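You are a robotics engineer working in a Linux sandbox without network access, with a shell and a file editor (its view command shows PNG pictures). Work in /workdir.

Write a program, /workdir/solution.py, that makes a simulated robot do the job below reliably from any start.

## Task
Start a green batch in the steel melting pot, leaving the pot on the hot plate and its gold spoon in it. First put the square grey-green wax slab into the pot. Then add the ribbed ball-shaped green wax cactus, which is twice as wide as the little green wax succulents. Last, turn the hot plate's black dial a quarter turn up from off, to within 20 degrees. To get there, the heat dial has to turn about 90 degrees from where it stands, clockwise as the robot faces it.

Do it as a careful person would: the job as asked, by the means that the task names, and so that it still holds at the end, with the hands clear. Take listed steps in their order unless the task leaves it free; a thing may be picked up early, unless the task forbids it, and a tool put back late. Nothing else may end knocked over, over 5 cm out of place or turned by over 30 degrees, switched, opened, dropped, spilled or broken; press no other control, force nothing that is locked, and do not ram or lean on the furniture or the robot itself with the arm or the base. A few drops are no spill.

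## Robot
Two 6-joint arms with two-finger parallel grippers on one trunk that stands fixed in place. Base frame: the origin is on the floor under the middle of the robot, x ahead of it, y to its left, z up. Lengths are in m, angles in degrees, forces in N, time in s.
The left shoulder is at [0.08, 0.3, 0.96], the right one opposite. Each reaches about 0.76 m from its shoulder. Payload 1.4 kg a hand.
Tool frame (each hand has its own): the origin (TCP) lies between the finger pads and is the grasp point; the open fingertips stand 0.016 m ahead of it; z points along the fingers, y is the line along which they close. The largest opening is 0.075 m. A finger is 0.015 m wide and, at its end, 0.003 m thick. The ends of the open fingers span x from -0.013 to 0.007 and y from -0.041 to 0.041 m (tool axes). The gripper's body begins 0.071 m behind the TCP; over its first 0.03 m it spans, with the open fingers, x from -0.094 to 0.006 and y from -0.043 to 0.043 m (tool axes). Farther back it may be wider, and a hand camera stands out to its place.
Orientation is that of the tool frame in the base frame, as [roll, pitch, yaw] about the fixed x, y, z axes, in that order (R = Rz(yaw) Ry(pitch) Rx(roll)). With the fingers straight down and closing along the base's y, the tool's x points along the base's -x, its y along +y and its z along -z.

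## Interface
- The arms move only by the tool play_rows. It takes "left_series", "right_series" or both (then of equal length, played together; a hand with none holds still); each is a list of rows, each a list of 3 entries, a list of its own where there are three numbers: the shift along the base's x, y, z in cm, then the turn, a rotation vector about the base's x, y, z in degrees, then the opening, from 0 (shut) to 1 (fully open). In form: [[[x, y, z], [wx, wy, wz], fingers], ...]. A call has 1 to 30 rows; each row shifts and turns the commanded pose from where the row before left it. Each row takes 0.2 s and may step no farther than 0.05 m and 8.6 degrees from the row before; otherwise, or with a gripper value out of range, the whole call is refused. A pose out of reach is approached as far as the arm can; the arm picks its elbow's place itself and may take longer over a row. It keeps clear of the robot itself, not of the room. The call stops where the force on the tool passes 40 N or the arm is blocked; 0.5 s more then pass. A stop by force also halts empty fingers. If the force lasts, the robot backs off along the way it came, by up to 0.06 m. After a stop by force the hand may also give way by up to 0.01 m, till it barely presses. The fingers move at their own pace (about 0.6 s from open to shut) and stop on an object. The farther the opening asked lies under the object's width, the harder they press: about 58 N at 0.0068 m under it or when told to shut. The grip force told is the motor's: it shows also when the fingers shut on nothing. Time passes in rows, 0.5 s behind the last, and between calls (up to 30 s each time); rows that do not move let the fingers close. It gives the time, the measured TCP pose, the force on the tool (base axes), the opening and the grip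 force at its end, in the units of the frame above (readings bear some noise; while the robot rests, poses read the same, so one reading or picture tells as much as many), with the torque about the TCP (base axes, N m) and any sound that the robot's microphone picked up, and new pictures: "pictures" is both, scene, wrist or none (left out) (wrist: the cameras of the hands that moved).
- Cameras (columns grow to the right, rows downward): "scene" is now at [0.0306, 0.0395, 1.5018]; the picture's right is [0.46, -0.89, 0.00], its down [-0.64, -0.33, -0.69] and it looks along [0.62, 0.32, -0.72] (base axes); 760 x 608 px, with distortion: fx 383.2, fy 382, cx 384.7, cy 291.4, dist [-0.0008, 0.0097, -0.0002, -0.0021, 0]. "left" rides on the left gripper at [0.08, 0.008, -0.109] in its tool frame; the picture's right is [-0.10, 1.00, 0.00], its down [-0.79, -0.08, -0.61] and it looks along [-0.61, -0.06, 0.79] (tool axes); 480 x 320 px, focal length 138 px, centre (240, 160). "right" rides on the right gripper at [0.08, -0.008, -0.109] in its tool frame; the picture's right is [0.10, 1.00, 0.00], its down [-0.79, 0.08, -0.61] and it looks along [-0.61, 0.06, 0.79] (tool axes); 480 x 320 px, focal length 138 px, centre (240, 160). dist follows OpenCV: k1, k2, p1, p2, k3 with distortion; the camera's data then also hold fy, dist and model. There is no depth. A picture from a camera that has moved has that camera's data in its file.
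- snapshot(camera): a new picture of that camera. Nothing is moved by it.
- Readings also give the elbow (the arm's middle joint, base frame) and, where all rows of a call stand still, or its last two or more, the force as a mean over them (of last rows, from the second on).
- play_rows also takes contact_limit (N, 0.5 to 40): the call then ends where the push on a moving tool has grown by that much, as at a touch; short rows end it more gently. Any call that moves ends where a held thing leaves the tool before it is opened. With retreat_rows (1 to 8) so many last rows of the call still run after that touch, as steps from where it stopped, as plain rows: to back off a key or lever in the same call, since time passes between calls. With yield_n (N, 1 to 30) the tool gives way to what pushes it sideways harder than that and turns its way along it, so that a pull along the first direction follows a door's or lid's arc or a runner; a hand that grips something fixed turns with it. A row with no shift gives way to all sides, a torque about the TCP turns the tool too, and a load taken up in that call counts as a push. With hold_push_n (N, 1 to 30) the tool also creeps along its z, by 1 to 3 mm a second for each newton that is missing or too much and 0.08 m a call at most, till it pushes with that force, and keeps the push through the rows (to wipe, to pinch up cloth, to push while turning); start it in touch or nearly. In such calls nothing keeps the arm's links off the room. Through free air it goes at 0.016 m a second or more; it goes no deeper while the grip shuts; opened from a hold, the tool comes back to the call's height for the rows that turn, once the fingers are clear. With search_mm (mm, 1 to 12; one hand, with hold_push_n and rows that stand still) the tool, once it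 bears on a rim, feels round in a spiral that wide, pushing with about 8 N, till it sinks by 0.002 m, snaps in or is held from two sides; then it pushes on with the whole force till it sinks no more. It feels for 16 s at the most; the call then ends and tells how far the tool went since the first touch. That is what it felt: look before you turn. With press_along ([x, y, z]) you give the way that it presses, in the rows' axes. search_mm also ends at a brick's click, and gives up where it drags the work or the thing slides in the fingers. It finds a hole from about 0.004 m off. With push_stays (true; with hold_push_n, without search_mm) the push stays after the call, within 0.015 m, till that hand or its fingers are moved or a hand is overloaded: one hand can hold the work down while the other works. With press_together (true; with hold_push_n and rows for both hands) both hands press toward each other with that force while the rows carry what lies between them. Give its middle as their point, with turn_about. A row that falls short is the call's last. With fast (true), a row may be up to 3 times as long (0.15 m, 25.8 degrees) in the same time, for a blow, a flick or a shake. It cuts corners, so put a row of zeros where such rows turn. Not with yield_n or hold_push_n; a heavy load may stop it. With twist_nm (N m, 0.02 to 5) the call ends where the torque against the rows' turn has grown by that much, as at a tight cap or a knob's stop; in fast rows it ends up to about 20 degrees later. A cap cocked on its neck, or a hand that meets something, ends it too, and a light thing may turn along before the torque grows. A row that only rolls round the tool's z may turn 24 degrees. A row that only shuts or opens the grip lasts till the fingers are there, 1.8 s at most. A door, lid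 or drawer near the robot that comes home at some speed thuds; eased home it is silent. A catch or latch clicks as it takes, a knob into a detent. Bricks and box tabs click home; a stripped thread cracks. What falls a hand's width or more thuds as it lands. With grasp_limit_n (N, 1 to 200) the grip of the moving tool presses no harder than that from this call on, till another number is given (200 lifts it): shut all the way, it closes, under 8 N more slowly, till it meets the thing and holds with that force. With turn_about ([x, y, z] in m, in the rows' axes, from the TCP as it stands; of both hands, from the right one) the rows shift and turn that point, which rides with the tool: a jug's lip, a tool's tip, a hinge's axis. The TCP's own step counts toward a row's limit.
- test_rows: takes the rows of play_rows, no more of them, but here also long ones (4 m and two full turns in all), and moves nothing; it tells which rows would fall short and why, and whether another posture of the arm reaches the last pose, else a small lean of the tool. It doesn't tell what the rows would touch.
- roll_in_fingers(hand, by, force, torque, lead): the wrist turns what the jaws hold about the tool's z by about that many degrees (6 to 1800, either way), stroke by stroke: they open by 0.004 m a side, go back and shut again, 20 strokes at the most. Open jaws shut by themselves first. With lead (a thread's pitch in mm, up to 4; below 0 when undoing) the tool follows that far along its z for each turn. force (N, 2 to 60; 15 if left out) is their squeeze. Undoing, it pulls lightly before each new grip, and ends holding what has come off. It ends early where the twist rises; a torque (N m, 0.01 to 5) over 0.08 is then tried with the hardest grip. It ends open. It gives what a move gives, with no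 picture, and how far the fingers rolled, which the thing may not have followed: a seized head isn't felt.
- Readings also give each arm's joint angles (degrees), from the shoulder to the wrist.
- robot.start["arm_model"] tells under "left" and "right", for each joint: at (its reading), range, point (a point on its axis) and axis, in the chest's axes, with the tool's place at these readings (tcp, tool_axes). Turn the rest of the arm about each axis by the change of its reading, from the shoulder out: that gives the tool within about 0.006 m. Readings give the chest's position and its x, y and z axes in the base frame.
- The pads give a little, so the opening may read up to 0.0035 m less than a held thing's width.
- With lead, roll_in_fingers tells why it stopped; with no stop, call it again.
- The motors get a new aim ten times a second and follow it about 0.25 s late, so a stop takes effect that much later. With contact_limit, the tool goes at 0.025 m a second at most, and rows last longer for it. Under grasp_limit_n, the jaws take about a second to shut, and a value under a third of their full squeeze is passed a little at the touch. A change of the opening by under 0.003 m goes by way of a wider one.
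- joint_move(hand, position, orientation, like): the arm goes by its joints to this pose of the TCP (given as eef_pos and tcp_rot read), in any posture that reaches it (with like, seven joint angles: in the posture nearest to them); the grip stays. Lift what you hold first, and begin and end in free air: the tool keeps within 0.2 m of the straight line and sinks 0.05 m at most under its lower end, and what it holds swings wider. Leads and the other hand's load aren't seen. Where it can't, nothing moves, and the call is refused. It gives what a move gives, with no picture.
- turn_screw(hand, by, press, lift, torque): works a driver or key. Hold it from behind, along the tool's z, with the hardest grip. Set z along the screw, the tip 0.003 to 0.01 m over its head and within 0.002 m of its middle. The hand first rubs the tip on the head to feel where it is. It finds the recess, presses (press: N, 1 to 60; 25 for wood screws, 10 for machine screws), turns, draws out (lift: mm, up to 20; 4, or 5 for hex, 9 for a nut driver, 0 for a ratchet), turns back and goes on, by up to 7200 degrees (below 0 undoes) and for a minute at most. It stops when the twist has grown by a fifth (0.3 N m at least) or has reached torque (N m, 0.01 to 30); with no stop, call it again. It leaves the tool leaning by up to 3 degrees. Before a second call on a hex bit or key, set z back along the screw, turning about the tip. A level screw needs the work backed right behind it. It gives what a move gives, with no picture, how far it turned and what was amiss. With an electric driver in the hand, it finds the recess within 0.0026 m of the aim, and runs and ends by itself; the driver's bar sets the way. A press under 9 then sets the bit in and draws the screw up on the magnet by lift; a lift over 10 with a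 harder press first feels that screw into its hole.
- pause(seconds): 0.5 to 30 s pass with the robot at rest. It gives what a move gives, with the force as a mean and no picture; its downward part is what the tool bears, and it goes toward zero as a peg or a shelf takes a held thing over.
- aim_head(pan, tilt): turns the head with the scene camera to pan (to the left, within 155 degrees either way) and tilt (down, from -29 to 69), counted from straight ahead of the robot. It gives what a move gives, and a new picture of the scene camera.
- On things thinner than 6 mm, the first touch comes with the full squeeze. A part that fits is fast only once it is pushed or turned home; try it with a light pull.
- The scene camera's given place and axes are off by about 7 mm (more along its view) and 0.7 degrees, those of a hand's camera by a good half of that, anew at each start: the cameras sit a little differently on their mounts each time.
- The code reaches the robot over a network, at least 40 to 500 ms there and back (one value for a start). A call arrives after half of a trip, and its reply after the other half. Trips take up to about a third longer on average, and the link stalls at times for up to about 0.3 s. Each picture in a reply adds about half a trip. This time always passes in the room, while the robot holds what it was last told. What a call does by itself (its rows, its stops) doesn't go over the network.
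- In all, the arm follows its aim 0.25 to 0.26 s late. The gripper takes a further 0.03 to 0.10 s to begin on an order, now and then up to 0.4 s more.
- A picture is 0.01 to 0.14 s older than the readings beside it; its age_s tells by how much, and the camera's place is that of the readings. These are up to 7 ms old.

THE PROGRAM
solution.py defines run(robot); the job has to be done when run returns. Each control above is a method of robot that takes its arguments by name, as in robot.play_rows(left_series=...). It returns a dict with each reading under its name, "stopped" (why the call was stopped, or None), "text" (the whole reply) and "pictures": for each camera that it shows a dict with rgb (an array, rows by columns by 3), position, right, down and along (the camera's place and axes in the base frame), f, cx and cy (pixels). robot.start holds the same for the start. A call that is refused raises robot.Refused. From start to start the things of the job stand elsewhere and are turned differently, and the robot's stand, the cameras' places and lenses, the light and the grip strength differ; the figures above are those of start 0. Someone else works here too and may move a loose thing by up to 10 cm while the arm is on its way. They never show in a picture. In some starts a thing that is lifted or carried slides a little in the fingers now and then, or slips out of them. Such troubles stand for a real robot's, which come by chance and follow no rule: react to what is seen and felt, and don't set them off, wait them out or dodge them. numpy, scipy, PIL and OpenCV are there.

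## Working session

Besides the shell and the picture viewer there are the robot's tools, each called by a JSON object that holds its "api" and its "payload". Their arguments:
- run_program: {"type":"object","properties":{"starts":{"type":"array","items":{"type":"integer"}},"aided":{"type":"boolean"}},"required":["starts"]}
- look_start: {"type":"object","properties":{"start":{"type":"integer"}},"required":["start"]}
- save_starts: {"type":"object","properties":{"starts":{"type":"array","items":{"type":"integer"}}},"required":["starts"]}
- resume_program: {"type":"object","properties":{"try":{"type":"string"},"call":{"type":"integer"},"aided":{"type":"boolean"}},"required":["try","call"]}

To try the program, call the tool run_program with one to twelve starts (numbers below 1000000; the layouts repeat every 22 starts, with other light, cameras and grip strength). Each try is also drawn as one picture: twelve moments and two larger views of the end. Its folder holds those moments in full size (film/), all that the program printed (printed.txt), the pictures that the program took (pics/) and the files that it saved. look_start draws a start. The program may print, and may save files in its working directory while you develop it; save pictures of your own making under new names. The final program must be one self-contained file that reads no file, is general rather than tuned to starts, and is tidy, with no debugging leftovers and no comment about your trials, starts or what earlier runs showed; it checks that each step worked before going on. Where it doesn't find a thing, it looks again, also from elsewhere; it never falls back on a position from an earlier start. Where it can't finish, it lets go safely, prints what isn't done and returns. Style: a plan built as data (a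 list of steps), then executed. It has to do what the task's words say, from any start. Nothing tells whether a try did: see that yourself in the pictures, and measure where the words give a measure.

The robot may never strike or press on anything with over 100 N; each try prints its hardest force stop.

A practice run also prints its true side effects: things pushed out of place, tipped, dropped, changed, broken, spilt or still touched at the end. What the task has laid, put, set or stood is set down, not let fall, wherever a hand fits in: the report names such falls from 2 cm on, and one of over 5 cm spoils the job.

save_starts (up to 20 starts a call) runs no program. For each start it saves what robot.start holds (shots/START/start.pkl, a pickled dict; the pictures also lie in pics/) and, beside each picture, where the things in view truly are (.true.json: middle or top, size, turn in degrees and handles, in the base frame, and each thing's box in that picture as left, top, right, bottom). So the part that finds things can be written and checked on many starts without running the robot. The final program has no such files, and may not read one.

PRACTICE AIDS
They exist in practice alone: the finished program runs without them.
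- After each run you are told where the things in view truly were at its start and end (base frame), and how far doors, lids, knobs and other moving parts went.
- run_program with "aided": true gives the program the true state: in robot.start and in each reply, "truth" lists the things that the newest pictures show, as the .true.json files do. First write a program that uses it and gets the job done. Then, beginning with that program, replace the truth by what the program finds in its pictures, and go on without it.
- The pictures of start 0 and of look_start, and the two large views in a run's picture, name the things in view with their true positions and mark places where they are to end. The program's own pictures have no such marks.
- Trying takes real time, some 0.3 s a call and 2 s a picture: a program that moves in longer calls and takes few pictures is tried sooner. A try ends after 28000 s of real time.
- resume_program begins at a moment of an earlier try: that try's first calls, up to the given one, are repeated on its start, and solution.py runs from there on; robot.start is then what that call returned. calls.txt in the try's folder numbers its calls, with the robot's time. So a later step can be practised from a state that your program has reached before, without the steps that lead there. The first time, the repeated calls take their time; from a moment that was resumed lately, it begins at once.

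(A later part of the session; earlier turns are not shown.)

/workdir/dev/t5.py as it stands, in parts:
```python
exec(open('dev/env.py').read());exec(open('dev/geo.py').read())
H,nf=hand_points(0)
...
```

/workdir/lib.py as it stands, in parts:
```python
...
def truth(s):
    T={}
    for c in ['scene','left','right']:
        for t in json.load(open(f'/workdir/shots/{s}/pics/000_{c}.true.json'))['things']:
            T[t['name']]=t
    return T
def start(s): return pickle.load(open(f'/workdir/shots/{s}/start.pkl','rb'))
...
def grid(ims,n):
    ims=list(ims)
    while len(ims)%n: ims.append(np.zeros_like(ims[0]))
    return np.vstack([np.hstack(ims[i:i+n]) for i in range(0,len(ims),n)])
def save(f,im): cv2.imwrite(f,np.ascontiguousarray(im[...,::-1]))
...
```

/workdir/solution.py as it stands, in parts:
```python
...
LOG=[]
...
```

View /tmp/a.png

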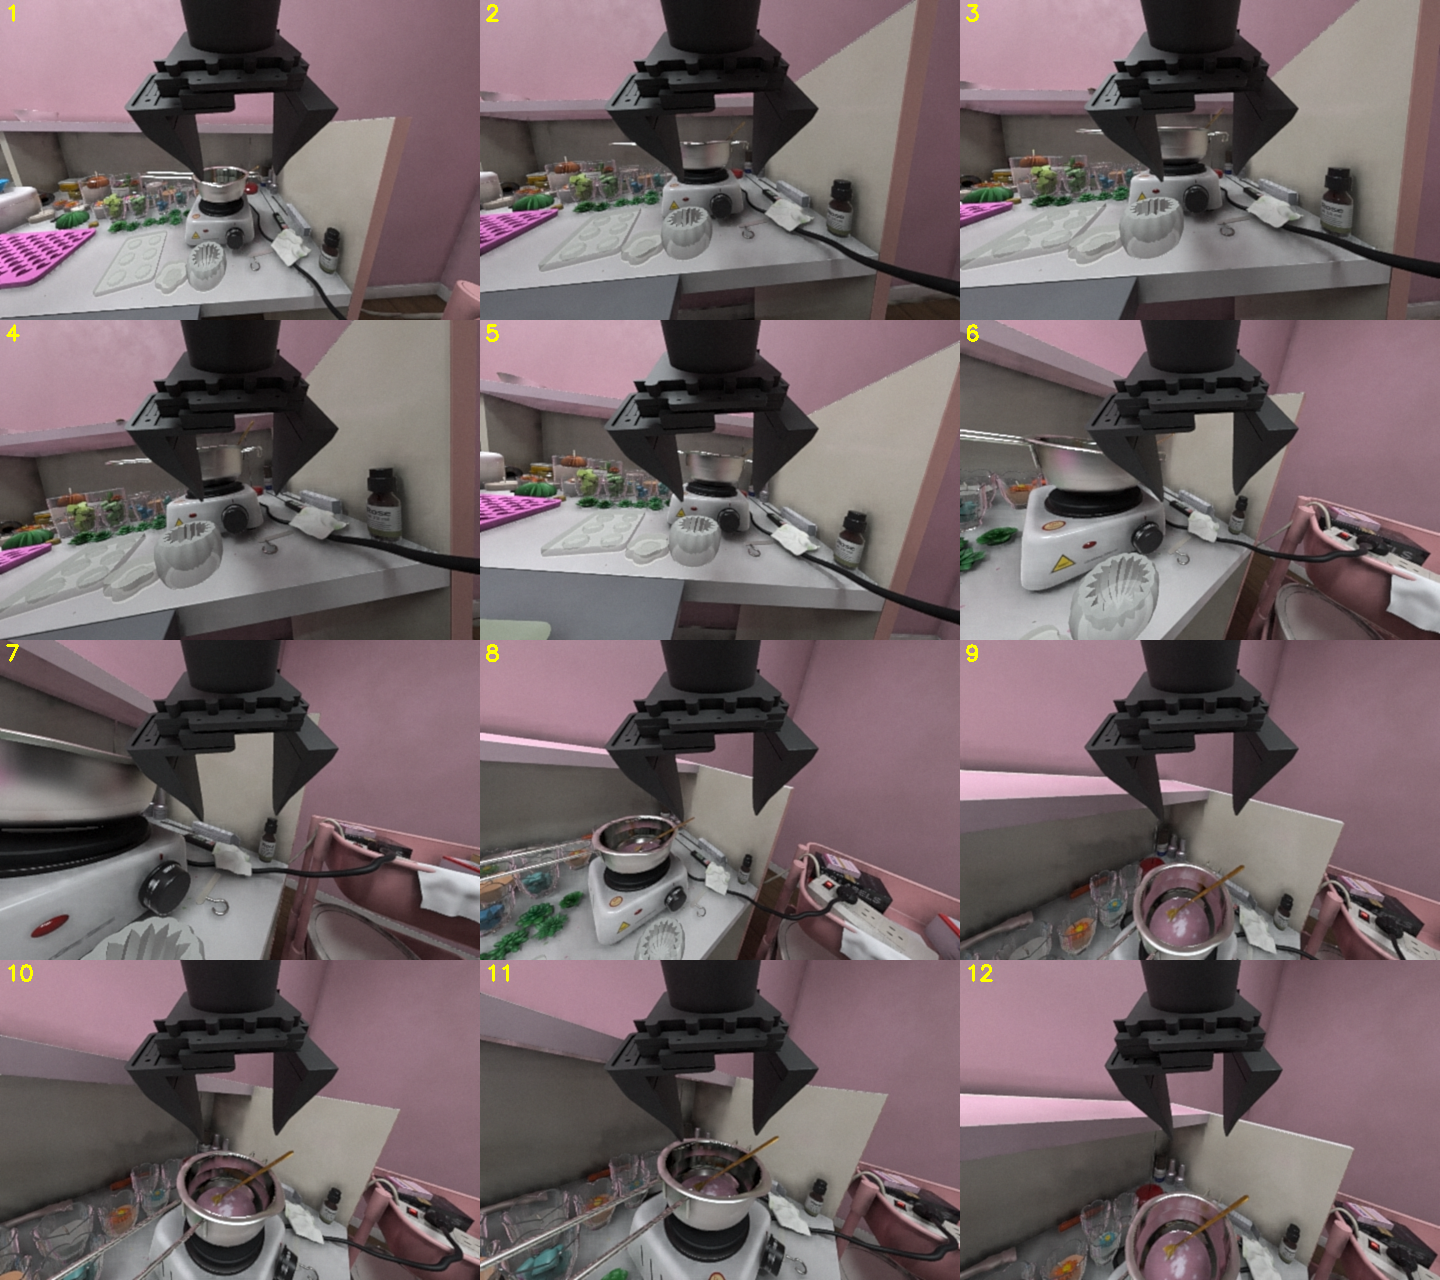

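```bash
mkdir -p /workdir/src; cd /workdir; cat > src/a_base.py <<'E'
"""Start a green wax batch: slab into the pot, cactus into the pot, heat dial a quarter turn up.

The left arm does the job.  The head camera gives a first map of the desk; the hand camera
then measures each thing again, relative to the fingers, right before it is touched.
Lengths are in metres and angles in degrees.
"""
from collections import namedtuple

import cv2
import numpy as np
from scipy import ndimage
from scipy.optimize import least_squares, minimize
from scipy.spatial.transform import Rotation

UP = np.array([0.0, 0.0, 1.0])


class Failed(Exception):
    """A step could not be completed."""


# ---------------------------------------------------------------- geometry

def unit(v):
    v = np.asarray(v, float)
    return v / np.maximum(np.linalg.norm(v, axis=-1, keepdims=True), 1e-12)


def turn(rotvec):
    """Rotation matrix of a rotation vector in degrees."""
    return Rotation.from_rotvec(rotvec, degrees=True).as_matrix()


def rotvec(matrix):
    return Rotation.from_matrix(matrix).as_rotvec(degrees=True)


def heading(yaw):
    a = np.radians(yaw)
    return np.stack([np.cos(a), np.sin(a), np.zeros_like(a)], -1)


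def bearing(v):
    return np.degrees(np.arctan2(v[1], v[0]))


def wrap(angle, period=360):
    return (angle + period / 2) % period - period / 2


def tool_axes(azimuth, tilt, roll=0):
    """Fingers tilted from straight down toward an azimuth, with the hand camera trailing."""
    return turn([0, 0, azimuth]) @ turn([0, -tilt, 0]) @ np.diag([-1.0, 1, -1]) @ turn([0, 0, roll])


def circle(radius, z=0.0, n=36):
    return radius * heading(np.arange(n) * 360 / n) + z * UP


E
cat > src/b_arm.py <<'E'
# ---------------------------------------------------------------- the arm

class Arm:
    """Kinematics and motion of the left arm, with its joint friction allowed for."""

    JOINTS = [0, 1, 3, 4, 5, 6]
    FRICTION = np.array([0.17, 0.6, 0.5, 0.33, 0.33, 0.3])   # how far each joint stops short
    MIN_ELBOW = 24
    MAX_GAP = 0.075

    def __init__(self, robot):
        self.robot = robot
        model, chest = robot.start["arm_model"]["left"], np.array(robot.start["chest position"])
        self.zero = np.array(model["at"])[self.JOINTS]
        self.limits = np.array(model["range"])[self.JOINTS] + [2.0, -2.0]
        self.limits[2, 0] = self.MIN_ELBOW
        self.points = np.array(model["point"])[self.JOINTS] + chest
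        self.axes = unit(np.array(model["axis"])[self.JOINTS])
        self.zero_tcp = np.array(model["tcp"]) + chest
        self.read(robot.start)
        self.zero_axes = self.R
        self.grip = 1.0
        self.rebase()

    def read(self, reply):
        self.reply = reply
        self.p = np.array(reply["left_eef_pos"])
        self.R = Rotation.from_euler("xyz", reply["left_tcp_rot"], degrees=True).as_matrix()
        self.q = np.array(reply["left_joint angles"])[self.JOINTS]
        self.gap = reply["left_finger_gap"]

    def rebase(self):
        """Take the measured pose as the commanded one."""
        self.goal = self.inverse(self.p, self.R, self.q)[0]
        self.command = self.forward(self.goal)[:2]
        self.lead, self.trim = np.zeros(6), np.zeros(6)

    def forward(self, q):
        """TCP, tool axes, and each joint's point and axis."""
        R, t, points, axes = np.eye(3), np.zeros(3), [], []
        for point, axis, angle in zip(self.points, self.axes, np.radians(q - self.zero)):
            points.append(R @ point + t)
            axes.append(R @ axis)
            R = R @ cv2.Rodrigues(axis * angle)[0]
            t = points[-1] - R @ point
        return R @ self.zero_tcp + t, R @ self.zero_axes, np.array(points), np.array(axes)

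    def inverse(self, p, R, seed=None):
        """The joint angles that come nearest to a pose, and by how much they miss it."""
        q = np.array(self.zero if seed is None else seed, float)
        for _ in range(30):
            t, Q, points, axes = self.forward(q)
            miss = np.r_[p - t, 0.2 * cv2.Rodrigues(R @ Q.T)[0].ravel()]
            J = np.vstack([np.cross(axes, t - points).T, 0.2 * axes.T])
            step = np.degrees(np.linalg.solve(J.T @ J + 1e-4 * np.eye(6), J.T @ miss))
            new = np.clip(q + step / max(1, np.abs(step).max() / 20), *self.limits.T)
            if np.abs(new - q).max() < 0.005:
                break
            q = new
        return q, np.linalg.norm(miss)

    def reaches(self, p, R):
        return self.inverse(p, R)[1] < 5e-4

    def line(self, p, R, speed):
        """Joint angles, one set a row, along a straight line of the tool."""
        p0, R0 = self.forward(self.goal)[:2]
        spin = rotvec(R @ R0.T)
        rows = int(np.ceil(max(np.linalg.norm(p - p0) / (0.2 * speed), np.linalg.norm(spin) / 5, 1)))
        path = [self.goal]
        for s in np.arange(1, rows + 1) / rows:
            path.append(self.inverse(p0 + s * (p - p0), turn(s * spin) @ R0, path[-1])[0])
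        return path[1:]

    def swing(self, p, R, speed):
        """Joint angles, one set a row, along a straight line of the joints."""
        end, miss = self.inverse(p, R, self.goal)
        if miss > 0.003:
            raise Failed("a pose is out of reach")
        length = np.linalg.norm(p - self.forward(self.goal)[0])
        rows = int(np.ceil(max(length / (0.2 * speed), np.abs(end - self.goal).max() / 4, 1)))
        return list(np.linspace(self.goal, end, rows + 1)[1:])

    def rows_to(self, q):
        """The rows that take the command to joint angles q, leading each joint by its friction."""
        self.lead = np.clip(self.lead + 8 * (q - self.goal), -self.FRICTION, self.FRICTION)
        self.goal = q
        p, R = self.forward(q + self.lead + self.trim)[:2]
        shift, spin = p - self.command[0], rotvec(R @ self.command[1].T)
        self.command = p, R
        n = int(np.ceil(max(np.linalg.norm(shift) / 0.048, np.linalg.norm(spin) / 8.4, 1)))
        return [[(100 * shift / n).tolist(), (spin / n).tolist(), self.grip]] * n

    def play(self, path, rest=1, picture=False, **options):
        """Run a joint path.  False if the call was stopped on the way."""
        rows = [row for q in path for row in self.rows_to(q)]
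        rows += [[[0, 0, 0], [0, 0, 0], self.grip]] * rest
        for first in range(0, len(rows), 30):
            pictures = "wrist" if picture and first + 30 >= len(rows) else "none"
            self.read(self.robot.play_rows(left_series=rows[first:first + 30], pictures=pictures, **options))
            if self.reply["stopped"]:
                self.rebase()
                return False
        return True

    def settle(self, tolerance=0.0015, tries=3):
        """Trim the command until the tool reads where it was sent."""
        goal = self.goal
        for _ in range(tries):
            if np.linalg.norm(self.forward(goal)[0] - self.p) < tolerance:
                break
            self.goal = self.inverse(self.p, self.R, goal)[0]
            self.trim = np.clip(self.trim + 0.8 * (goal - self.goal), -2, 2)
            self.play([goal])

    def move(self, p, R, speed=0.15, straight=False, exact=False, **options):
        done = self.play((self.line if straight else self.swing)(np.array(p, float), R, speed), **options)
        if done and exact:
            self.settle()
        return done

    def set_gap(self, gap, **options):
        self.grip = float(np.clip(gap / self.MAX_GAP, 0, 1))
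        return self.play([], rest=2, **options)


E
cat > dev/x1.py <<'E'
import pickle
def roll_axes(A,al,ga):
    n=np.array([0,-np.sin(np.radians(al)),np.cos(np.radians(al))]);t=np.cross([1,0,0],n)
    z=np.cos(np.radians(ga))*t+np.sin(np.radians(ga))*np.array([1,0,0])
    return A@np.stack([-n,np.cross(z,-n),z],1),A@n,A@t
def run(robot):
    arm=Arm(robot);LOG={};A=turn([0,0,45])
    T={t['name']:t for t in robot.start['truth']}
    def go(name,p,R,**kw):
        arm.move(p,R,**kw);e0=arm.p-p
        if name:
            arm.settle();o=robot.snapshot(camera='left');LOG[name]=dict(arm.reply,pictures=o['pictures'])
            ERR.append((name,(e0*1000).round(1).tolist(),((arm.p-p)*1000).round(1).tolist(),arm.trim.round(2).tolist()))
    ERR=[]
    go(None,arm.p+[-.03,0,.09],tool_axes(0,20))
    go('open',np.array([.24,.52,1.13]),tool_axes(50,65))
    arm.set_gap(0,picture=True);LOG['shut']=arm.reply;arm.set_gap(.075)
    o=robot.aim_head(pan=5,tilt=52);LOG['scene']=o;T.update({t['name']:t for t in o['truth']});LOG['T']=T
    piv=np.array(T['heat dial']['pivot']);t=T['steel melting pot'];pot=np.array(t['centre'])+.0415*heading(t['yaw']);pot[2]=.882
    go(None,np.array([.37,.3,.97]),tool_axes(0,20))
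    t=T['grey-green wax slab'];c=np.array(t['centre']);az=-20+wrap(t['yaw']+20,90)
    R=tool_axes(az,10)
    go('slab0',c+.12*UP,R);go('slab1',c+.045*UP,R,straight=True);go(None,c+.15*UP,R)
    c=np.array(T['green wax cactus']['centre']);R=tool_axes(25,28)
    go('cactus0',c-.12*R[:,2],R);go('cactus1',c-.055*R[:,2],R,straight=True);go(None,c-.2*R[:,2],R)
    az=bearing(pot-[.08,.3,0])
    for tilt in range(30,70,2):
        R=tool_axes(az,tilt);p=pot+.1*UP-.03*heading(az)
        if arm.reaches(p,R) and arm.reaches(pot+.04*UP,R): break
    go(None,p-.1*heading(az),R)
    go('pot0',p,R);go('pot1',pot+.06*UP-.01*heading(az),R,straight=True);go(None,p-.1*heading(az),R)
    arm.grip=0
    R=tool_axes(15,45);go('dial0',piv+A@[-.08,0.02,.11],R)
    R,n,t=roll_axes(A,45,40)
    go('dial1',piv+A@[-.045,-.015,.06],R)
    go('dial2',piv+A@[-.025,-.015,.04],R,straight=True)
    go(None,piv+A@[-.08,0.02,.13],tool_axes(15,45))
    LOG['ERR']=ERR;LOG['start']=robot.start
    pickle.dump(LOG,open('log.pkl','wb'))
E
cat src/a_base.py src/b_arm.py dev/x1.py > solution.py; python - <<'E'
import pickle
s=pickle.load(open('/workdir/shots/0/start.pkl','rb'));print(s['arm_model']['left'])
E
```

```text
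{'at': [-0.18, 26.63, 0.0, 93.08, 60.11, 90.33, -0.28], 'range': [[-148.0, 173.0], [-88.0, 118.0], [0.0, 0.0], [2.0, 175.0], [-88.0, 88.0], [2.0, 178.0], [-118.0, 118.0]], 'point': [[0.06, 0.3, -0.0409], [0.08, 0.3, 0.0], [0.08, 0.3, 0.0], [0.1983, 0.3004, 0.236], [0.4409, 0.3012, 0.1667], [0.4806, 0.3013, 0.0928], [0.4412, 0.3014, 0.0574]], 'axis': [[0.0, 0.0, -1.0], [-0.0031, 1.0, 0.0], [0.0, 0.0, 0.0], [-0.0031, 1.0, 0.0], [-0.0031, 1.0, 0.0], [1.0, 0.0031, 0.003], [-0.003, -0.0057, 1.0]], 'slides': [False, False, False, False, False, False, False], 'tcp': [0.3976, 0.3022, -0.0738], 'tool_axes': [[-1.0, 0.0017, -0.003], [0.0017, 1.0, 0.0058], [0.003, 0.0057, -1.0]]}
```

{"api": "run_program", "payload": {"starts": [0], "aided": true}}

```text
start 0: the program crashed; ended at 30 s after 18 calls; force stops 0; side effects: none; picture: runs/008_start0/film.png
truly, at the start (base frame, m): grey-green wax slab middle [0.509, 0.085, 0.759], turned -45.0 degrees; steel melting pot middle [0.726, 0.212, 0.849], turned -43.0 degrees; green wax cactus middle [0.511, 0.448, 0.764], turned -37.0 degrees; heat dial middle [0.716, 0.103, 0.778], turned to 0.0 degrees (shut 0.0, open 252.0); pink heart mould middle [0.442, 0.384, 0.756], turned -42.0 degrees; seven-cup succulent mould middle [0.3, 0.494, 0.836], turned -35.0 degrees; rose-shaped wax succulent middle [0.579, 0.342, 0.759], turned -45.0 degrees; tulip glass of lime hearts middle [0.584, 0.387, 0.777], turned 6.0 degrees; tool case lid middle [0.352, 0.529, 0.815], turned to -0.0 degrees (shut 0.0, open 100.0); pointed wax succulent middle [0.601, 0.321, 0.758], turned -45.0 degrees; flat daisy mould middle [0.59, 0.221, 0.755], turned -32.0 degrees; black plastic spacer middle [0.484, 0.502, 0.753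], turned -129.0 degrees; white tool case middle [0.352, 0.529, 0.778], turned -45.0 degrees; tulip glass of sage hearts middle [0.627, 0.362, 0.777], turned -11.0 degrees; plain white heart tealight middle [0.461, 0.527, 0.764], turned -45.0 degrees; plain white heart tealight middle [0.523, 0.503, 0.764], turned -45.0 degrees
truly, at the end (base frame, m): grey-green wax slab middle [0.509, 0.085, 0.759], turned -45.0 degrees; steel melting pot middle [0.726, 0.212, 0.849], turned -43.0 degrees; green wax cactus middle [0.511, 0.448, 0.764], turned -37.0 degrees; heat dial middle [0.716, 0.103, 0.778], turned to 0.0 degrees (shut 0.0, open 252.0); small flower mould middle [0.614, 0.142, 0.756], turned -20.0 degrees; cactus mould middle [0.655, 0.106, 0.769], turned -45.0 degrees; flat daisy mould middle [0.59, 0.221, 0.755], turned -32.0 degrees; steel wick bar middle [0.745, 0.063, 0.751], turned -33.0 degrees; pointed wax succulent middle [0.678, 0.267, 0.758], turned -45.0 degrees; electric hot plate middle [0.756, 0.186, 0.783], turned -45.0 degrees; rose-shaped wax succulent middle [0.579, 0.342, 0.759], turned -45.0 degrees; hot plate cord middle [0.772, 0.043, 0.773]; long gold spoon middle [0.771, 0.151, 0.864], turned -86.0 degrees; cup-leaved wax succulent middle [0.713, 0.274, 0.757], turned -45.0 degrees; white tissue middle [0.657, -0.203, 0.794], its own corners [[0.62, -0.227, 0.772], [0.653, -0.244, 0.779], [0.7, -0.181, 0.784], [0.67, -0.171, 0.763]], 47% lying open; stained crumpled tissue middle [0.791, 0.026, 0.762], its own corners [[0.747, 0.012, 0.759], [0.815, -0.007, 0.754], [0.835, 0.04, 0.761], [0.77, 0.043, 0.755]], 84% lying open
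truly, parts that move: heat dial turns from 0 (shut) to 252 (open) degrees: 0 at the start, 0 to 0 on the way, 0 at the end; tool case lid turns from 0 (shut) to 100 (open) degrees: -0 at the start, -0 to -0 on the way, -0 at the end
Traceback (most recent call last):
  File "solution.py", line 208, in run
    go('slab0',c+.12*UP,R);go('slab1',c+.045*UP,R,straight=True);go(None,c+.15*UP,R)
                                                                 ~~^^^^^^^^^^^^^^^^^
  File "solution.py", line 195, in go
    arm.move(p,R,**kw);e0=arm.p-p
    ~~~~~~~~^^^^^^^^^^
  File "solution.py", line 176, in move
    done = self.play((self.line if straight else self.swing)(np.array(p, float), R, speed), **options)
                     ~~~~~~~~~~~~~~~~~~~~~~~~~~~~~~~~~~~~~~~^^^^^^^^^^^^^^^^^^^^^^^^^^^^^^
  File "solution.py", line 138, in swing
    raise Failed("a pose is out of reach")
<run_path>.Failed: a pose is out of reach
```

```bash
cd /workdir; python - <<'E'
s=open('src/b_arm.py').read()
s=s.replace('''    def line(self''','''    def leaned(self, p, R):
        """The axes R, leaned outward just as far as the arm needs to reach p."""
        across = np.cross(unit((p - self.points[0]) * [1, 1, 0]), UP)
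        for lean in range(0, 60, 3):
            if self.reaches(p, turn(lean * across) @ R):
                return turn(lean * across) @ R
        raise Failed("a place is out of reach")

    def line(self''')
open('src/b_arm.py','w').write(s)
s=open('dev/x1.py').read()
s=s.replace("        arm.move(p,R,**kw);e0","        R=arm.leaned(p,R);arm.move(p,R,**kw);e0")
open('dev/x1.py','w').write(s)
E
cat > dev/mock.py <<'E'
import sys,pickle,numpy as np,json
sys.path.insert(0,'/workdir');import lib
from scipy.spatial.transform import Rotation as Rot
import runpy,os
G=runpy.run_path('/workdir/solution.py')
class Robot:
    class Refused(Exception): pass
    def __init__(s,n):
        s.start=lib.start(n);s.start['truth']=list(lib.truth(n).values());s.o=dict(s.start);s.o['stopped']=None
        s.arm=G['Arm'](s);s.p=s.arm.p;s.R=s.arm.R;s.q=s.arm.q;s.n=0
    def play_rows(s,left_series,**k):
        assert len(left_series)<=30
        for d,w,g in left_series:
            assert np.linalg.norm(d)<=5 and np.linalg.norm(w)<=8.6
            s.p=s.p+np.array(d)/100;s.R=Rot.from_rotvec(w,degrees=True).as_matrix()@s.R
        s.q,e=s.arm.inverse(s.p,s.R,s.q);s.n+=1
        if e>.004: print('miss',e,s.p)
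        s.o=dict(s.o,left_eef_pos=s.p.tolist(),left_tcp_rot=Rot.from_matrix(s.R).as_euler('xyz',degrees=True).tolist());s.o['left_joint angles']=np.insert(s.q,2,0).tolist();return s.o
    def snapshot(s,**k): return s.o
    def aim_head(s,**k): return s.o
    def pause(s,**k): return s.o
os.chdir('/tmp')
for n in map(int,sys.argv[1:]):
    r=Robot(n);G['run'](r);print(n,'ok',r.n)
E
cat src/a_base.py src/b_arm.py dev/x1.py > solution.py; python dev/mock.py 0 3 4 14 16 17 19 20
```

```text
0 ok 46
3 ok 46
4 ok 46
14 ok 46
16 ok 46
17 ok 46
19 ok 43
20 ok 46
```

{"api": "run_program", "payload": {"starts": [0,4,14,17], "aided": true}}

```text
start 0: the program ran to its end; ended at 83 s after 50 calls; force stops 0; side effects: none; picture: runs/009_start0/film.png
truly, at the start (base frame, m): grey-green wax slab middle [0.509, 0.085, 0.759], turned -45.0 degrees; steel melting pot middle [0.726, 0.212, 0.849], turned -43.0 degrees; green wax cactus middle [0.511, 0.448, 0.764], turned -37.0 degrees; heat dial middle [0.716, 0.103, 0.778], turned to 0.0 degrees (shut 0.0, open 252.0); pink heart mould middle [0.442, 0.384, 0.756], turned -42.0 degrees; seven-cup succulent mould middle [0.3, 0.494, 0.836], turned -35.0 degrees; rose-shaped wax succulent middle [0.579, 0.342, 0.759], turned -45.0 degrees; tulip glass of lime hearts middle [0.584, 0.387, 0.777], turned 6.0 degrees; tool case lid middle [0.352, 0.529, 0.815], turned to -0.0 degrees (shut 0.0, open 100.0); pointed wax succulent middle [0.601, 0.321, 0.758], turned -45.0 degrees; flat daisy mould middle [0.59, 0.221, 0.755], turned -32.0 degrees; black plastic spacer middle [0.484, 0.502, 0.753], turned -129.0 degrees; white tool case middle [0.352, 0.529, 0.778], turned -45.0 degrees; tulip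 glass of sage hearts middle [0.627, 0.362, 0.777], turned -11.0 degrees; plain white heart tealight middle [0.461, 0.527, 0.764], turned -45.0 degrees; plain white heart tealight middle [0.523, 0.503, 0.764], turned -45.0 degrees
truly, at the end (base frame, m): grey-green wax slab middle [0.509, 0.085, 0.759], turned -45.0 degrees; steel melting pot middle [0.726, 0.212, 0.849], turned -43.0 degrees; green wax cactus middle [0.511, 0.448, 0.764], turned -37.0 degrees; heat dial middle [0.716, 0.103, 0.778], turned to 0.9 degrees (shut 0.0, open 252.0); cactus mould middle [0.655, 0.106, 0.769], turned -45.0 degrees; long gold spoon middle [0.771, 0.151, 0.864], turned -86.0 degrees; small flower mould middle [0.614, 0.142, 0.756], turned -20.0 degrees; steel wick bar middle [0.745, 0.063, 0.751], turned -33.0 degrees; hot plate cord middle [0.772, 0.043, 0.773]; electric hot plate middle [0.756, 0.186, 0.783], turned -45.0 degrees; stained crumpled tissue middle [0.791, 0.026, 0.762], its own corners [[0.747, 0.012, 0.759], [0.815, -0.007, 0.754], [0.835, 0.04, 0.761], [0.77, 0.043, 0.755]], 84% lying open; rose oil bottle cap middle [0.796, -0.036, 0.812], turned -115.0 degrees; flat daisy mould middle [0.59, 0.221, 0.755], turned -32.0 degrees; rose oil bottle middle [0.796, -0.036, 0.775], turned -115.0 degrees; pointed wax succulent middle [0.678, 0.267, 0.758], turned -45.0 degrees; probe thermometer middle [0.891, 0.123, 0.756], turned 49.0 degrees
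truly, parts that move: heat dial turns from 0 (shut) to 252 (open) degrees: 0 at the start, 0 to 0.9 on the way, 0.9 at the end; tool case lid turns from 0 (shut) to 100 (open) degrees: -0 at the start, -0 to -0 on the way, -0 at the end

start 4: the program ran to its end; ended at 88 s after 50 calls; force stops 0; side effects: none; picture: runs/009_start4/film.png
truly, at the start (base frame, m): grey-green wax slab middle [0.384, 0.009, 0.759], turned -136.0 degrees; steel melting pot middle [0.684, 0.187, 0.849], turned -36.0 degrees; green wax cactus middle [0.44, 0.448, 0.764], turned -37.0 degrees; heat dial middle [0.645, 0.103, 0.778], turned to 0.0 degrees (shut 0.0, open 252.0); pink heart mould middle [0.371, 0.384, 0.756], turned -42.0 degrees; rose-shaped wax succulent middle [0.508, 0.342, 0.759], turned -45.0 degrees; sage wax heart middle [0.546, 0.359, 0.803], turned 144.0 degrees; ochre wax heart middle [0.472, 0.399, 0.754], turned 155.0 degrees; tulip glass of lime hearts middle [0.513, 0.387, 0.777], turned 6.0 degrees; pointed wax succulent middle [0.531, 0.321, 0.758], turned -45.0 degrees; sage wax heart middle [0.557, 0.352, 0.801], turned -144.0 degrees; flat daisy mould middle [0.519, 0.221, 0.755], turned -32.0 degrees; tulip glass of sage hearts middle [0.556, 0.362, 0.777], turned -11.0 degrees; orange daisy glass candle middle [0.499, 0.436, 0.771], turned -45.0 degrees; plump-leaved wax succulent middle [0.562, 0.31, 0.757], turned -45.0 degrees; bead-leaved wax succulent middle [0.586, 0.294, 0.757], turned -45.0 degrees
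truly, at the end (base frame, m): grey-green wax slab middle [0.384, 0.009, 0.759], turned -136.0 degrees; steel melting pot middle [0.684, 0.187, 0.849], turned -36.0 degrees; heat dial middle [0.645, 0.103, 0.778], turned to 0.0 degrees (shut 0.0, open 252.0); cactus mould middle [0.584, 0.106, 0.769], turned -45.0 degrees; small flower mould middle [0.543, 0.142, 0.756], turned -20.0 degrees; steel wick bar middle [0.674, 0.063, 0.751], turned -33.0 degrees; hot plate cord middle [0.702, 0.043, 0.773]; electric hot plate middle [0.686, 0.186, 0.783], turned -45.0 degrees; stained crumpled tissue middle [0.721, 0.026, 0.762], its own corners [[0.676, 0.012, 0.759], [0.744, -0.007, 0.754], [0.765, 0.04, 0.761], [0.7, 0.043, 0.755]], 84% lying open; rose oil bottle cap middle [0.725, -0.036, 0.812], turned -115.0 degrees; flat daisy mould middle [0.519, 0.221, 0.755], turned -32.0 degrees; rose oil bottle middle [0.725, -0.036, 0.775], turned -115.0 degrees; white tissue middle [0.586, -0.203, 0.794], its own corners [[0.549, -0.227, 0.772], [0.582, -0.244, 0.779], [0.629, -0.181, 0.784], [0.599, -0.171, 0.763]], 47% lying open; pointed wax succulent middle [0.607, 0.267, 0.758], turned -45.0 degrees; probe thermometer middle [0.82, 0.123, 0.756], turned 49.0 degrees; cup-leaved wax succulent middle [0.642, 0.274, 0.757], turned -45.0 degrees
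truly, parts that move: heat dial turns from 0 (shut) to 252 (open) degrees: 0 at the start, 0 to 0 on the way, 0 at the end; tool case lid turns from 0 (shut) to 100 (open) degrees: -0 at the start, -0 to -0 on the way, -0 at the end; red power switch turns from -11 (shut) to 11 (open) degrees: 11 at the start, 11 to 11 on the way, 11 at the end

start 14: the program ran to its end; ended at 71 s after 45 calls; force stops 0; side effects: none; picture: runs/009_start14/film.png
truly, at the start (base frame, m): grey-green wax slab middle [0.378, 0.103, 0.759], turned 60.0 degrees; steel melting pot middle [0.621, 0.236, 0.849], turned 27.0 degrees; green wax cactus middle [0.405, 0.483, 0.764], turned -37.0 degrees; heat dial middle [0.61, 0.138, 0.778], turned to 0.0 degrees (shut 0.0, open 252.0); lime wax heart middle [0.466, 0.419, 0.81], turned -156.0 degrees; lime wax heart middle [0.479, 0.415, 0.803], turned 122.0 degrees; flat daisy mould middle [0.484, 0.256, 0.755], turned -32.0 degrees; rose-shaped wax succulent middle [0.473, 0.378, 0.759], turned -45.0 degrees; pointed wax succulent middle [0.495, 0.356, 0.758], turned -45.0 degrees; lime wax heart middle [0.478, 0.435, 0.808], turned 72.0 degrees; tulip glass of lime hearts middle [0.478, 0.423, 0.777], turned 6.0 degrees; pink heart mould middle [0.336, 0.419, 0.756], turned -42.0 degrees; plump-leaved wax succulent middle [0.526, 0.346, 0.757], turned -45.0 degrees; ochre wax heart middle [0.437, 0.435, 0.754], turned 155.0 degrees; tulip glass of sage hearts middle [0.521, 0.397, 0.777], turned -11.0 degrees; bead-leaved wax succulent middle [0.55, 0.33, 0.757], turned -45.0 degrees
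truly, at the end (base frame, m): grey-green wax slab middle [0.378, 0.103, 0.759], turned 60.0 degrees; steel melting pot middle [0.621, 0.236, 0.849], turned 27.0 degrees; heat dial middle [0.61, 0.138, 0.778], turned to 0.0 degrees (shut 0.0, open 252.0); cactus mould middle [0.549, 0.141, 0.769], turned -45.0 degrees; steel cup hook middle [0.613, 0.094, 0.752], turned -45.0 degrees; small flower mould middle [0.508, 0.178, 0.756], turned -20.0 degrees; steel wick bar middle [0.639, 0.098, 0.751], turned -33.0 degrees; hot plate cord middle [0.666, 0.078, 0.773]; electric hot plate middle [0.65, 0.221, 0.783], turned -45.0 degrees; rose oil bottle cap middle [0.69, 0.0, 0.812], turned -115.0 degrees; stained crumpled tissue middle [0.685, 0.062, 0.762], its own corners [[0.641, 0.047, 0.759], [0.709, 0.029, 0.754], [0.729, 0.075, 0.761], [0.664, 0.078, 0.755]], 84% lying open; long gold spoon middle [0.695, 0.257, 0.864], turned -17.0 degrees; gloves box middle [0.52, -0.422, 0.752], turned -34.0 degrees; flat daisy mould middle [0.484, 0.256, 0.755], turned -32.0 degrees; rose oil bottle middle [0.69, 0.0, 0.775], turned -115.0 degrees; white tissue middle [0.551, -0.167, 0.794], its own corners [[0.514, -0.192, 0.772], [0.547, -0.209, 0.779], [0.594, -0.146, 0.784], [0.564, -0.136, 0.763]], 47% lying open
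truly, parts that move: heat dial turns from 0 (shut) to 252 (open) degrees: 0 at the start, 0 to 0 on the way, 0 at the end; red power switch turns from -11 (shut) to 11 (open) degrees: 11 at the start, 11 to 11 on the way, 11 at the end; tool case lid turns from 0 (shut) to 100 (open) degrees: -0 at the start, -0 to -0 on the way, -0 at the end

start 17: the program ran to its end; ended at 68 s after 53 calls; force stops 0; side effects: none; picture: runs/009_start17/film.png
truly, at the start (base frame, m): grey-green wax slab middle [0.381, 0.185, 0.759], turned 169.0 degrees; steel melting pot middle [0.667, 0.345, 0.849], turned -1.0 degrees; green wax cactus middle [0.44, 0.589, 0.764], turned -37.0 degrees; heat dial middle [0.645, 0.244, 0.778], turned to 0.0 degrees (shut 0.0, open 252.0); flat daisy mould middle [0.519, 0.362, 0.755], turned -32.0 degrees; small flower mould middle [0.543, 0.284, 0.756], turned -20.0 degrees; gloves box middle [0.555, -0.316, 0.752], turned -34.0 degrees; dye chips box middle [0.596, -0.353, 0.791], turned -56.0 degrees; cactus mould middle [0.584, 0.247, 0.769], turned -45.0 degrees; pointed wax succulent middle [0.531, 0.462, 0.758], turned -45.0 degrees; rose-shaped wax succulent middle [0.508, 0.484, 0.759], turned -45.0 degrees; lime wax heart middle [0.501, 0.526, 0.81], turned -156.0 degrees; plump-leaved wax succulent middle [0.562, 0.452, 0.757], turned -45.0 degrees; sage wax heart middle [0.546, 0.501, 0.803], turned 144.0 degrees; lime wax heart middle [0.514, 0.521, 0.803], turned 122.0 degrees; sage wax heart middle [0.557, 0.494, 0.801], turned -144.0 degrees
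truly, at the end (base frame, m): grey-green wax slab middle [0.381, 0.185, 0.759], turned 169.0 degrees; steel melting pot middle [0.667, 0.345, 0.849], turned -1.0 degrees; heat dial middle [0.645, 0.244, 0.778], turned to 0.0 degrees (shut 0.0, open 252.0); cactus mould middle [0.584, 0.247, 0.769], turned -45.0 degrees; small flower mould middle [0.543, 0.284, 0.756], turned -20.0 degrees; hot plate cord middle [0.702, 0.185, 0.773]; steel wick bar middle [0.674, 0.204, 0.751], turned -33.0 degrees; gloves box middle [0.555, -0.316, 0.752], turned -34.0 degrees; electric hot plate middle [0.686, 0.327, 0.783], turned -45.0 degrees; rose oil bottle cap middle [0.725, 0.106, 0.812], turned -115.0 degrees; long gold spoon middle [0.742, 0.329, 0.864], turned -45.0 degrees; stained crumpled tissue middle [0.721, 0.168, 0.762], its own corners [[0.676, 0.154, 0.759], [0.744, 0.135, 0.754], [0.765, 0.181, 0.761], [0.7, 0.184, 0.755]], 84% lying open; dye chips box middle [0.596, -0.353, 0.791], turned -56.0 degrees; rose oil bottle middle [0.725, 0.106, 0.775], turned -115.0 degrees; flat daisy mould middle [0.519, 0.362, 0.755], turned -32.0 degrees; probe thermometer middle [0.82, 0.264, 0.756], turned 49.0 degrees
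truly, parts that move: heat dial turns from 0 (shut) to 252 (open) degrees: 0 at the start, 0 to 0 on the way, 0 at the end; tool case lid turns from 0 (shut) to 100 (open) degrees: -0 at the start, -0 to -0 on the way, -0 at the end; red power switch turns from -11 (shut) to 11 (open) degrees: 11 at the start, 11 to 11 on the way, 11 at the end
```

```bash
cd /workdir; cat > /tmp/v.py <<'E'
exec(open('dev/env.py').read())
ims=[]
for s in (0,4,14,17):
    L=pickle.load(open(f'runs/009_start{s}/log.pkl','rb'))
    if s in(0,14):
        for e in L['ERR']: print(e,L[e[0]]['left_ft_force'],L[e[0]]['left_joint angles'][3])
    for k in ('slab1','cactus1','pot0','pot1','dial1','dial2'):
        im=np.ascontiguousarray(L[k]['pictures']['left']['rgb'][::-1,::-1][90:,100:380]);cv2.putText(im,f'{s} {k}',(5,20),0,.5,(255,255,0),1);ims.append(im)
save('/tmp/a.png',grid(ims,6))
E
python /tmp/v.py
```

```text
('open', [-1.0, -1.4, 1.0], [1.5, 2.6, -2.6], [0.01, 0.14, -0.02, -0.28, 0.12, 0.23]) [-0.1, -0.4, -1.0] 117.6
('slab0', [0.5, -0.3, -0.2], [0.5, -0.3, -0.2], [0.01, 0.14, -0.02, -0.28, 0.12, 0.23]) [-6.9, 2.8, -0.6] 35.9
('slab1', [-1.2, -0.4, -4.0], [0.6, 0.9, 1.9], [0.02, -0.15, -0.7, 0.45, -0.16, 0.1]) [-0.4, 0.3, -2.0] 52.5
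('cactus0', [0.8, 0.4, 2.1], [-0.3, 0.8, 1.1], [-0.05, -0.08, -0.54, 0.4, -0.01, -0.02]) [-3.0, -1.0, -0.7] 106.4
('cactus1', [1.1, 0.6, 2.1], [0.7, 0.2, 0.8], [0.04, 0.05, -0.77, 0.51, 0.11, 0.06]) [-3.7, -0.8, 0.5] 103.2
('pot0', [-0.3, 0.0, 5.1], [-0.4, -0.2, 2.8], [0.21, 0.08, -0.53, 0.32, 0.22, 0.08]) [-1.2, 0.6, -1.4] 38.5
('pot1', [0.4, -0.8, 4.1], [-0.9, -0.1, 1.0], [0.12, 0.7, -1.42, 1.14, -0.02, -0.15]) [-4.9, 0.8, 0.6] 32.1
('dial0', [-1.4, -1.2, 2.6], [-0.9, 2.3, -3.7], [-0.0, 0.68, -0.89, 0.61, 0.3, 0.12]) [3.2, -1.3, -0.7] 31.9
('dial1', [-0.4, 0.6, 0.2], [-0.4, 0.6, 0.2], [-0.0, 0.68, -0.89, 0.61, 0.3, 0.12]) [-5.0, 2.5, 0.7] 30.7
('dial2', [-2.8, -0.0, -7.1], [-1.3, 2.1, -3.6], [-0.03, 0.6, -1.48, 0.52, 0.14, 0.1]) [4.2, -1.8, -1.0] 36.5
('open', [-1.1, -1.4, -0.1], [1.7, 2.3, -4.2], [-0.12, 0.2, 0.22, -0.09, -0.2, 0.03]) [-0.4, -0.5, 2.1] 117.8
('slab0', [-0.3, 1.4, -2.2], [0.0, 1.1, -0.4], [0.01, 0.25, -0.27, 0.35, -0.19, 0.08]) [-3.5, 2.2, -0.9] 94.9
('slab1', [-1.3, 0.6, -2.4], [0.6, 0.4, 1.1], [-0.04, 0.04, -0.45, 0.49, -0.29, -0.05]) [-1.0, 0.3, -2.6] 102.8
('cactus0', [1.1, -0.5, -0.5], [1.1, -0.5, -0.5], [-0.04, 0.04, -0.45, 0.49, -0.29, -0.05]) [2.5, 0.0, -0.2] 127.8
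('cactus1', [1.1, 1.4, 0.8], [-0.5, -0.5, -0.5], [0.14, -0.09, -0.04, 0.21, -0.04, 0.11]) [1.7, 2.4, -1.2] 127.0
('pot0', [-1.0, -1.1, 2.4], [0.4, 0.5, -4.0], [0.01, 0.05, 0.32, -0.3, -0.26, 0.13]) [-0.3, 0.5, -1.6] 37.8
('pot1', [-0.0, -1.1, -3.2], [1.0, 0.8, 0.6], [-0.0, -0.26, 0.39, -0.31, -0.02, 0.14]) [-6.0, 0.3, -1.9] 35.5
('dial0', [-2.8, -0.2, -0.7], [-0.8, -0.9, -0.6], [-0.06, -0.08, 0.3, -0.24, -0.13, 0.11]) [3.1, -2.4, -0.4] 85.7
('dial1', [-2.1, 0.0, -0.0], [0.5, -0.1, -0.3], [-0.03, 0.28, -0.05, -0.03, 0.01, 0.13]) [-0.7, 0.5, 0.2] 91.8
('dial2', [-0.8, -0.8, -1.9], [0.2, 0.1, 0.7], [-0.07, 0.18, -0.15, 0.08, 0.14, 0.02]) [-0.2, 0.5, -0.5] 90.1
```

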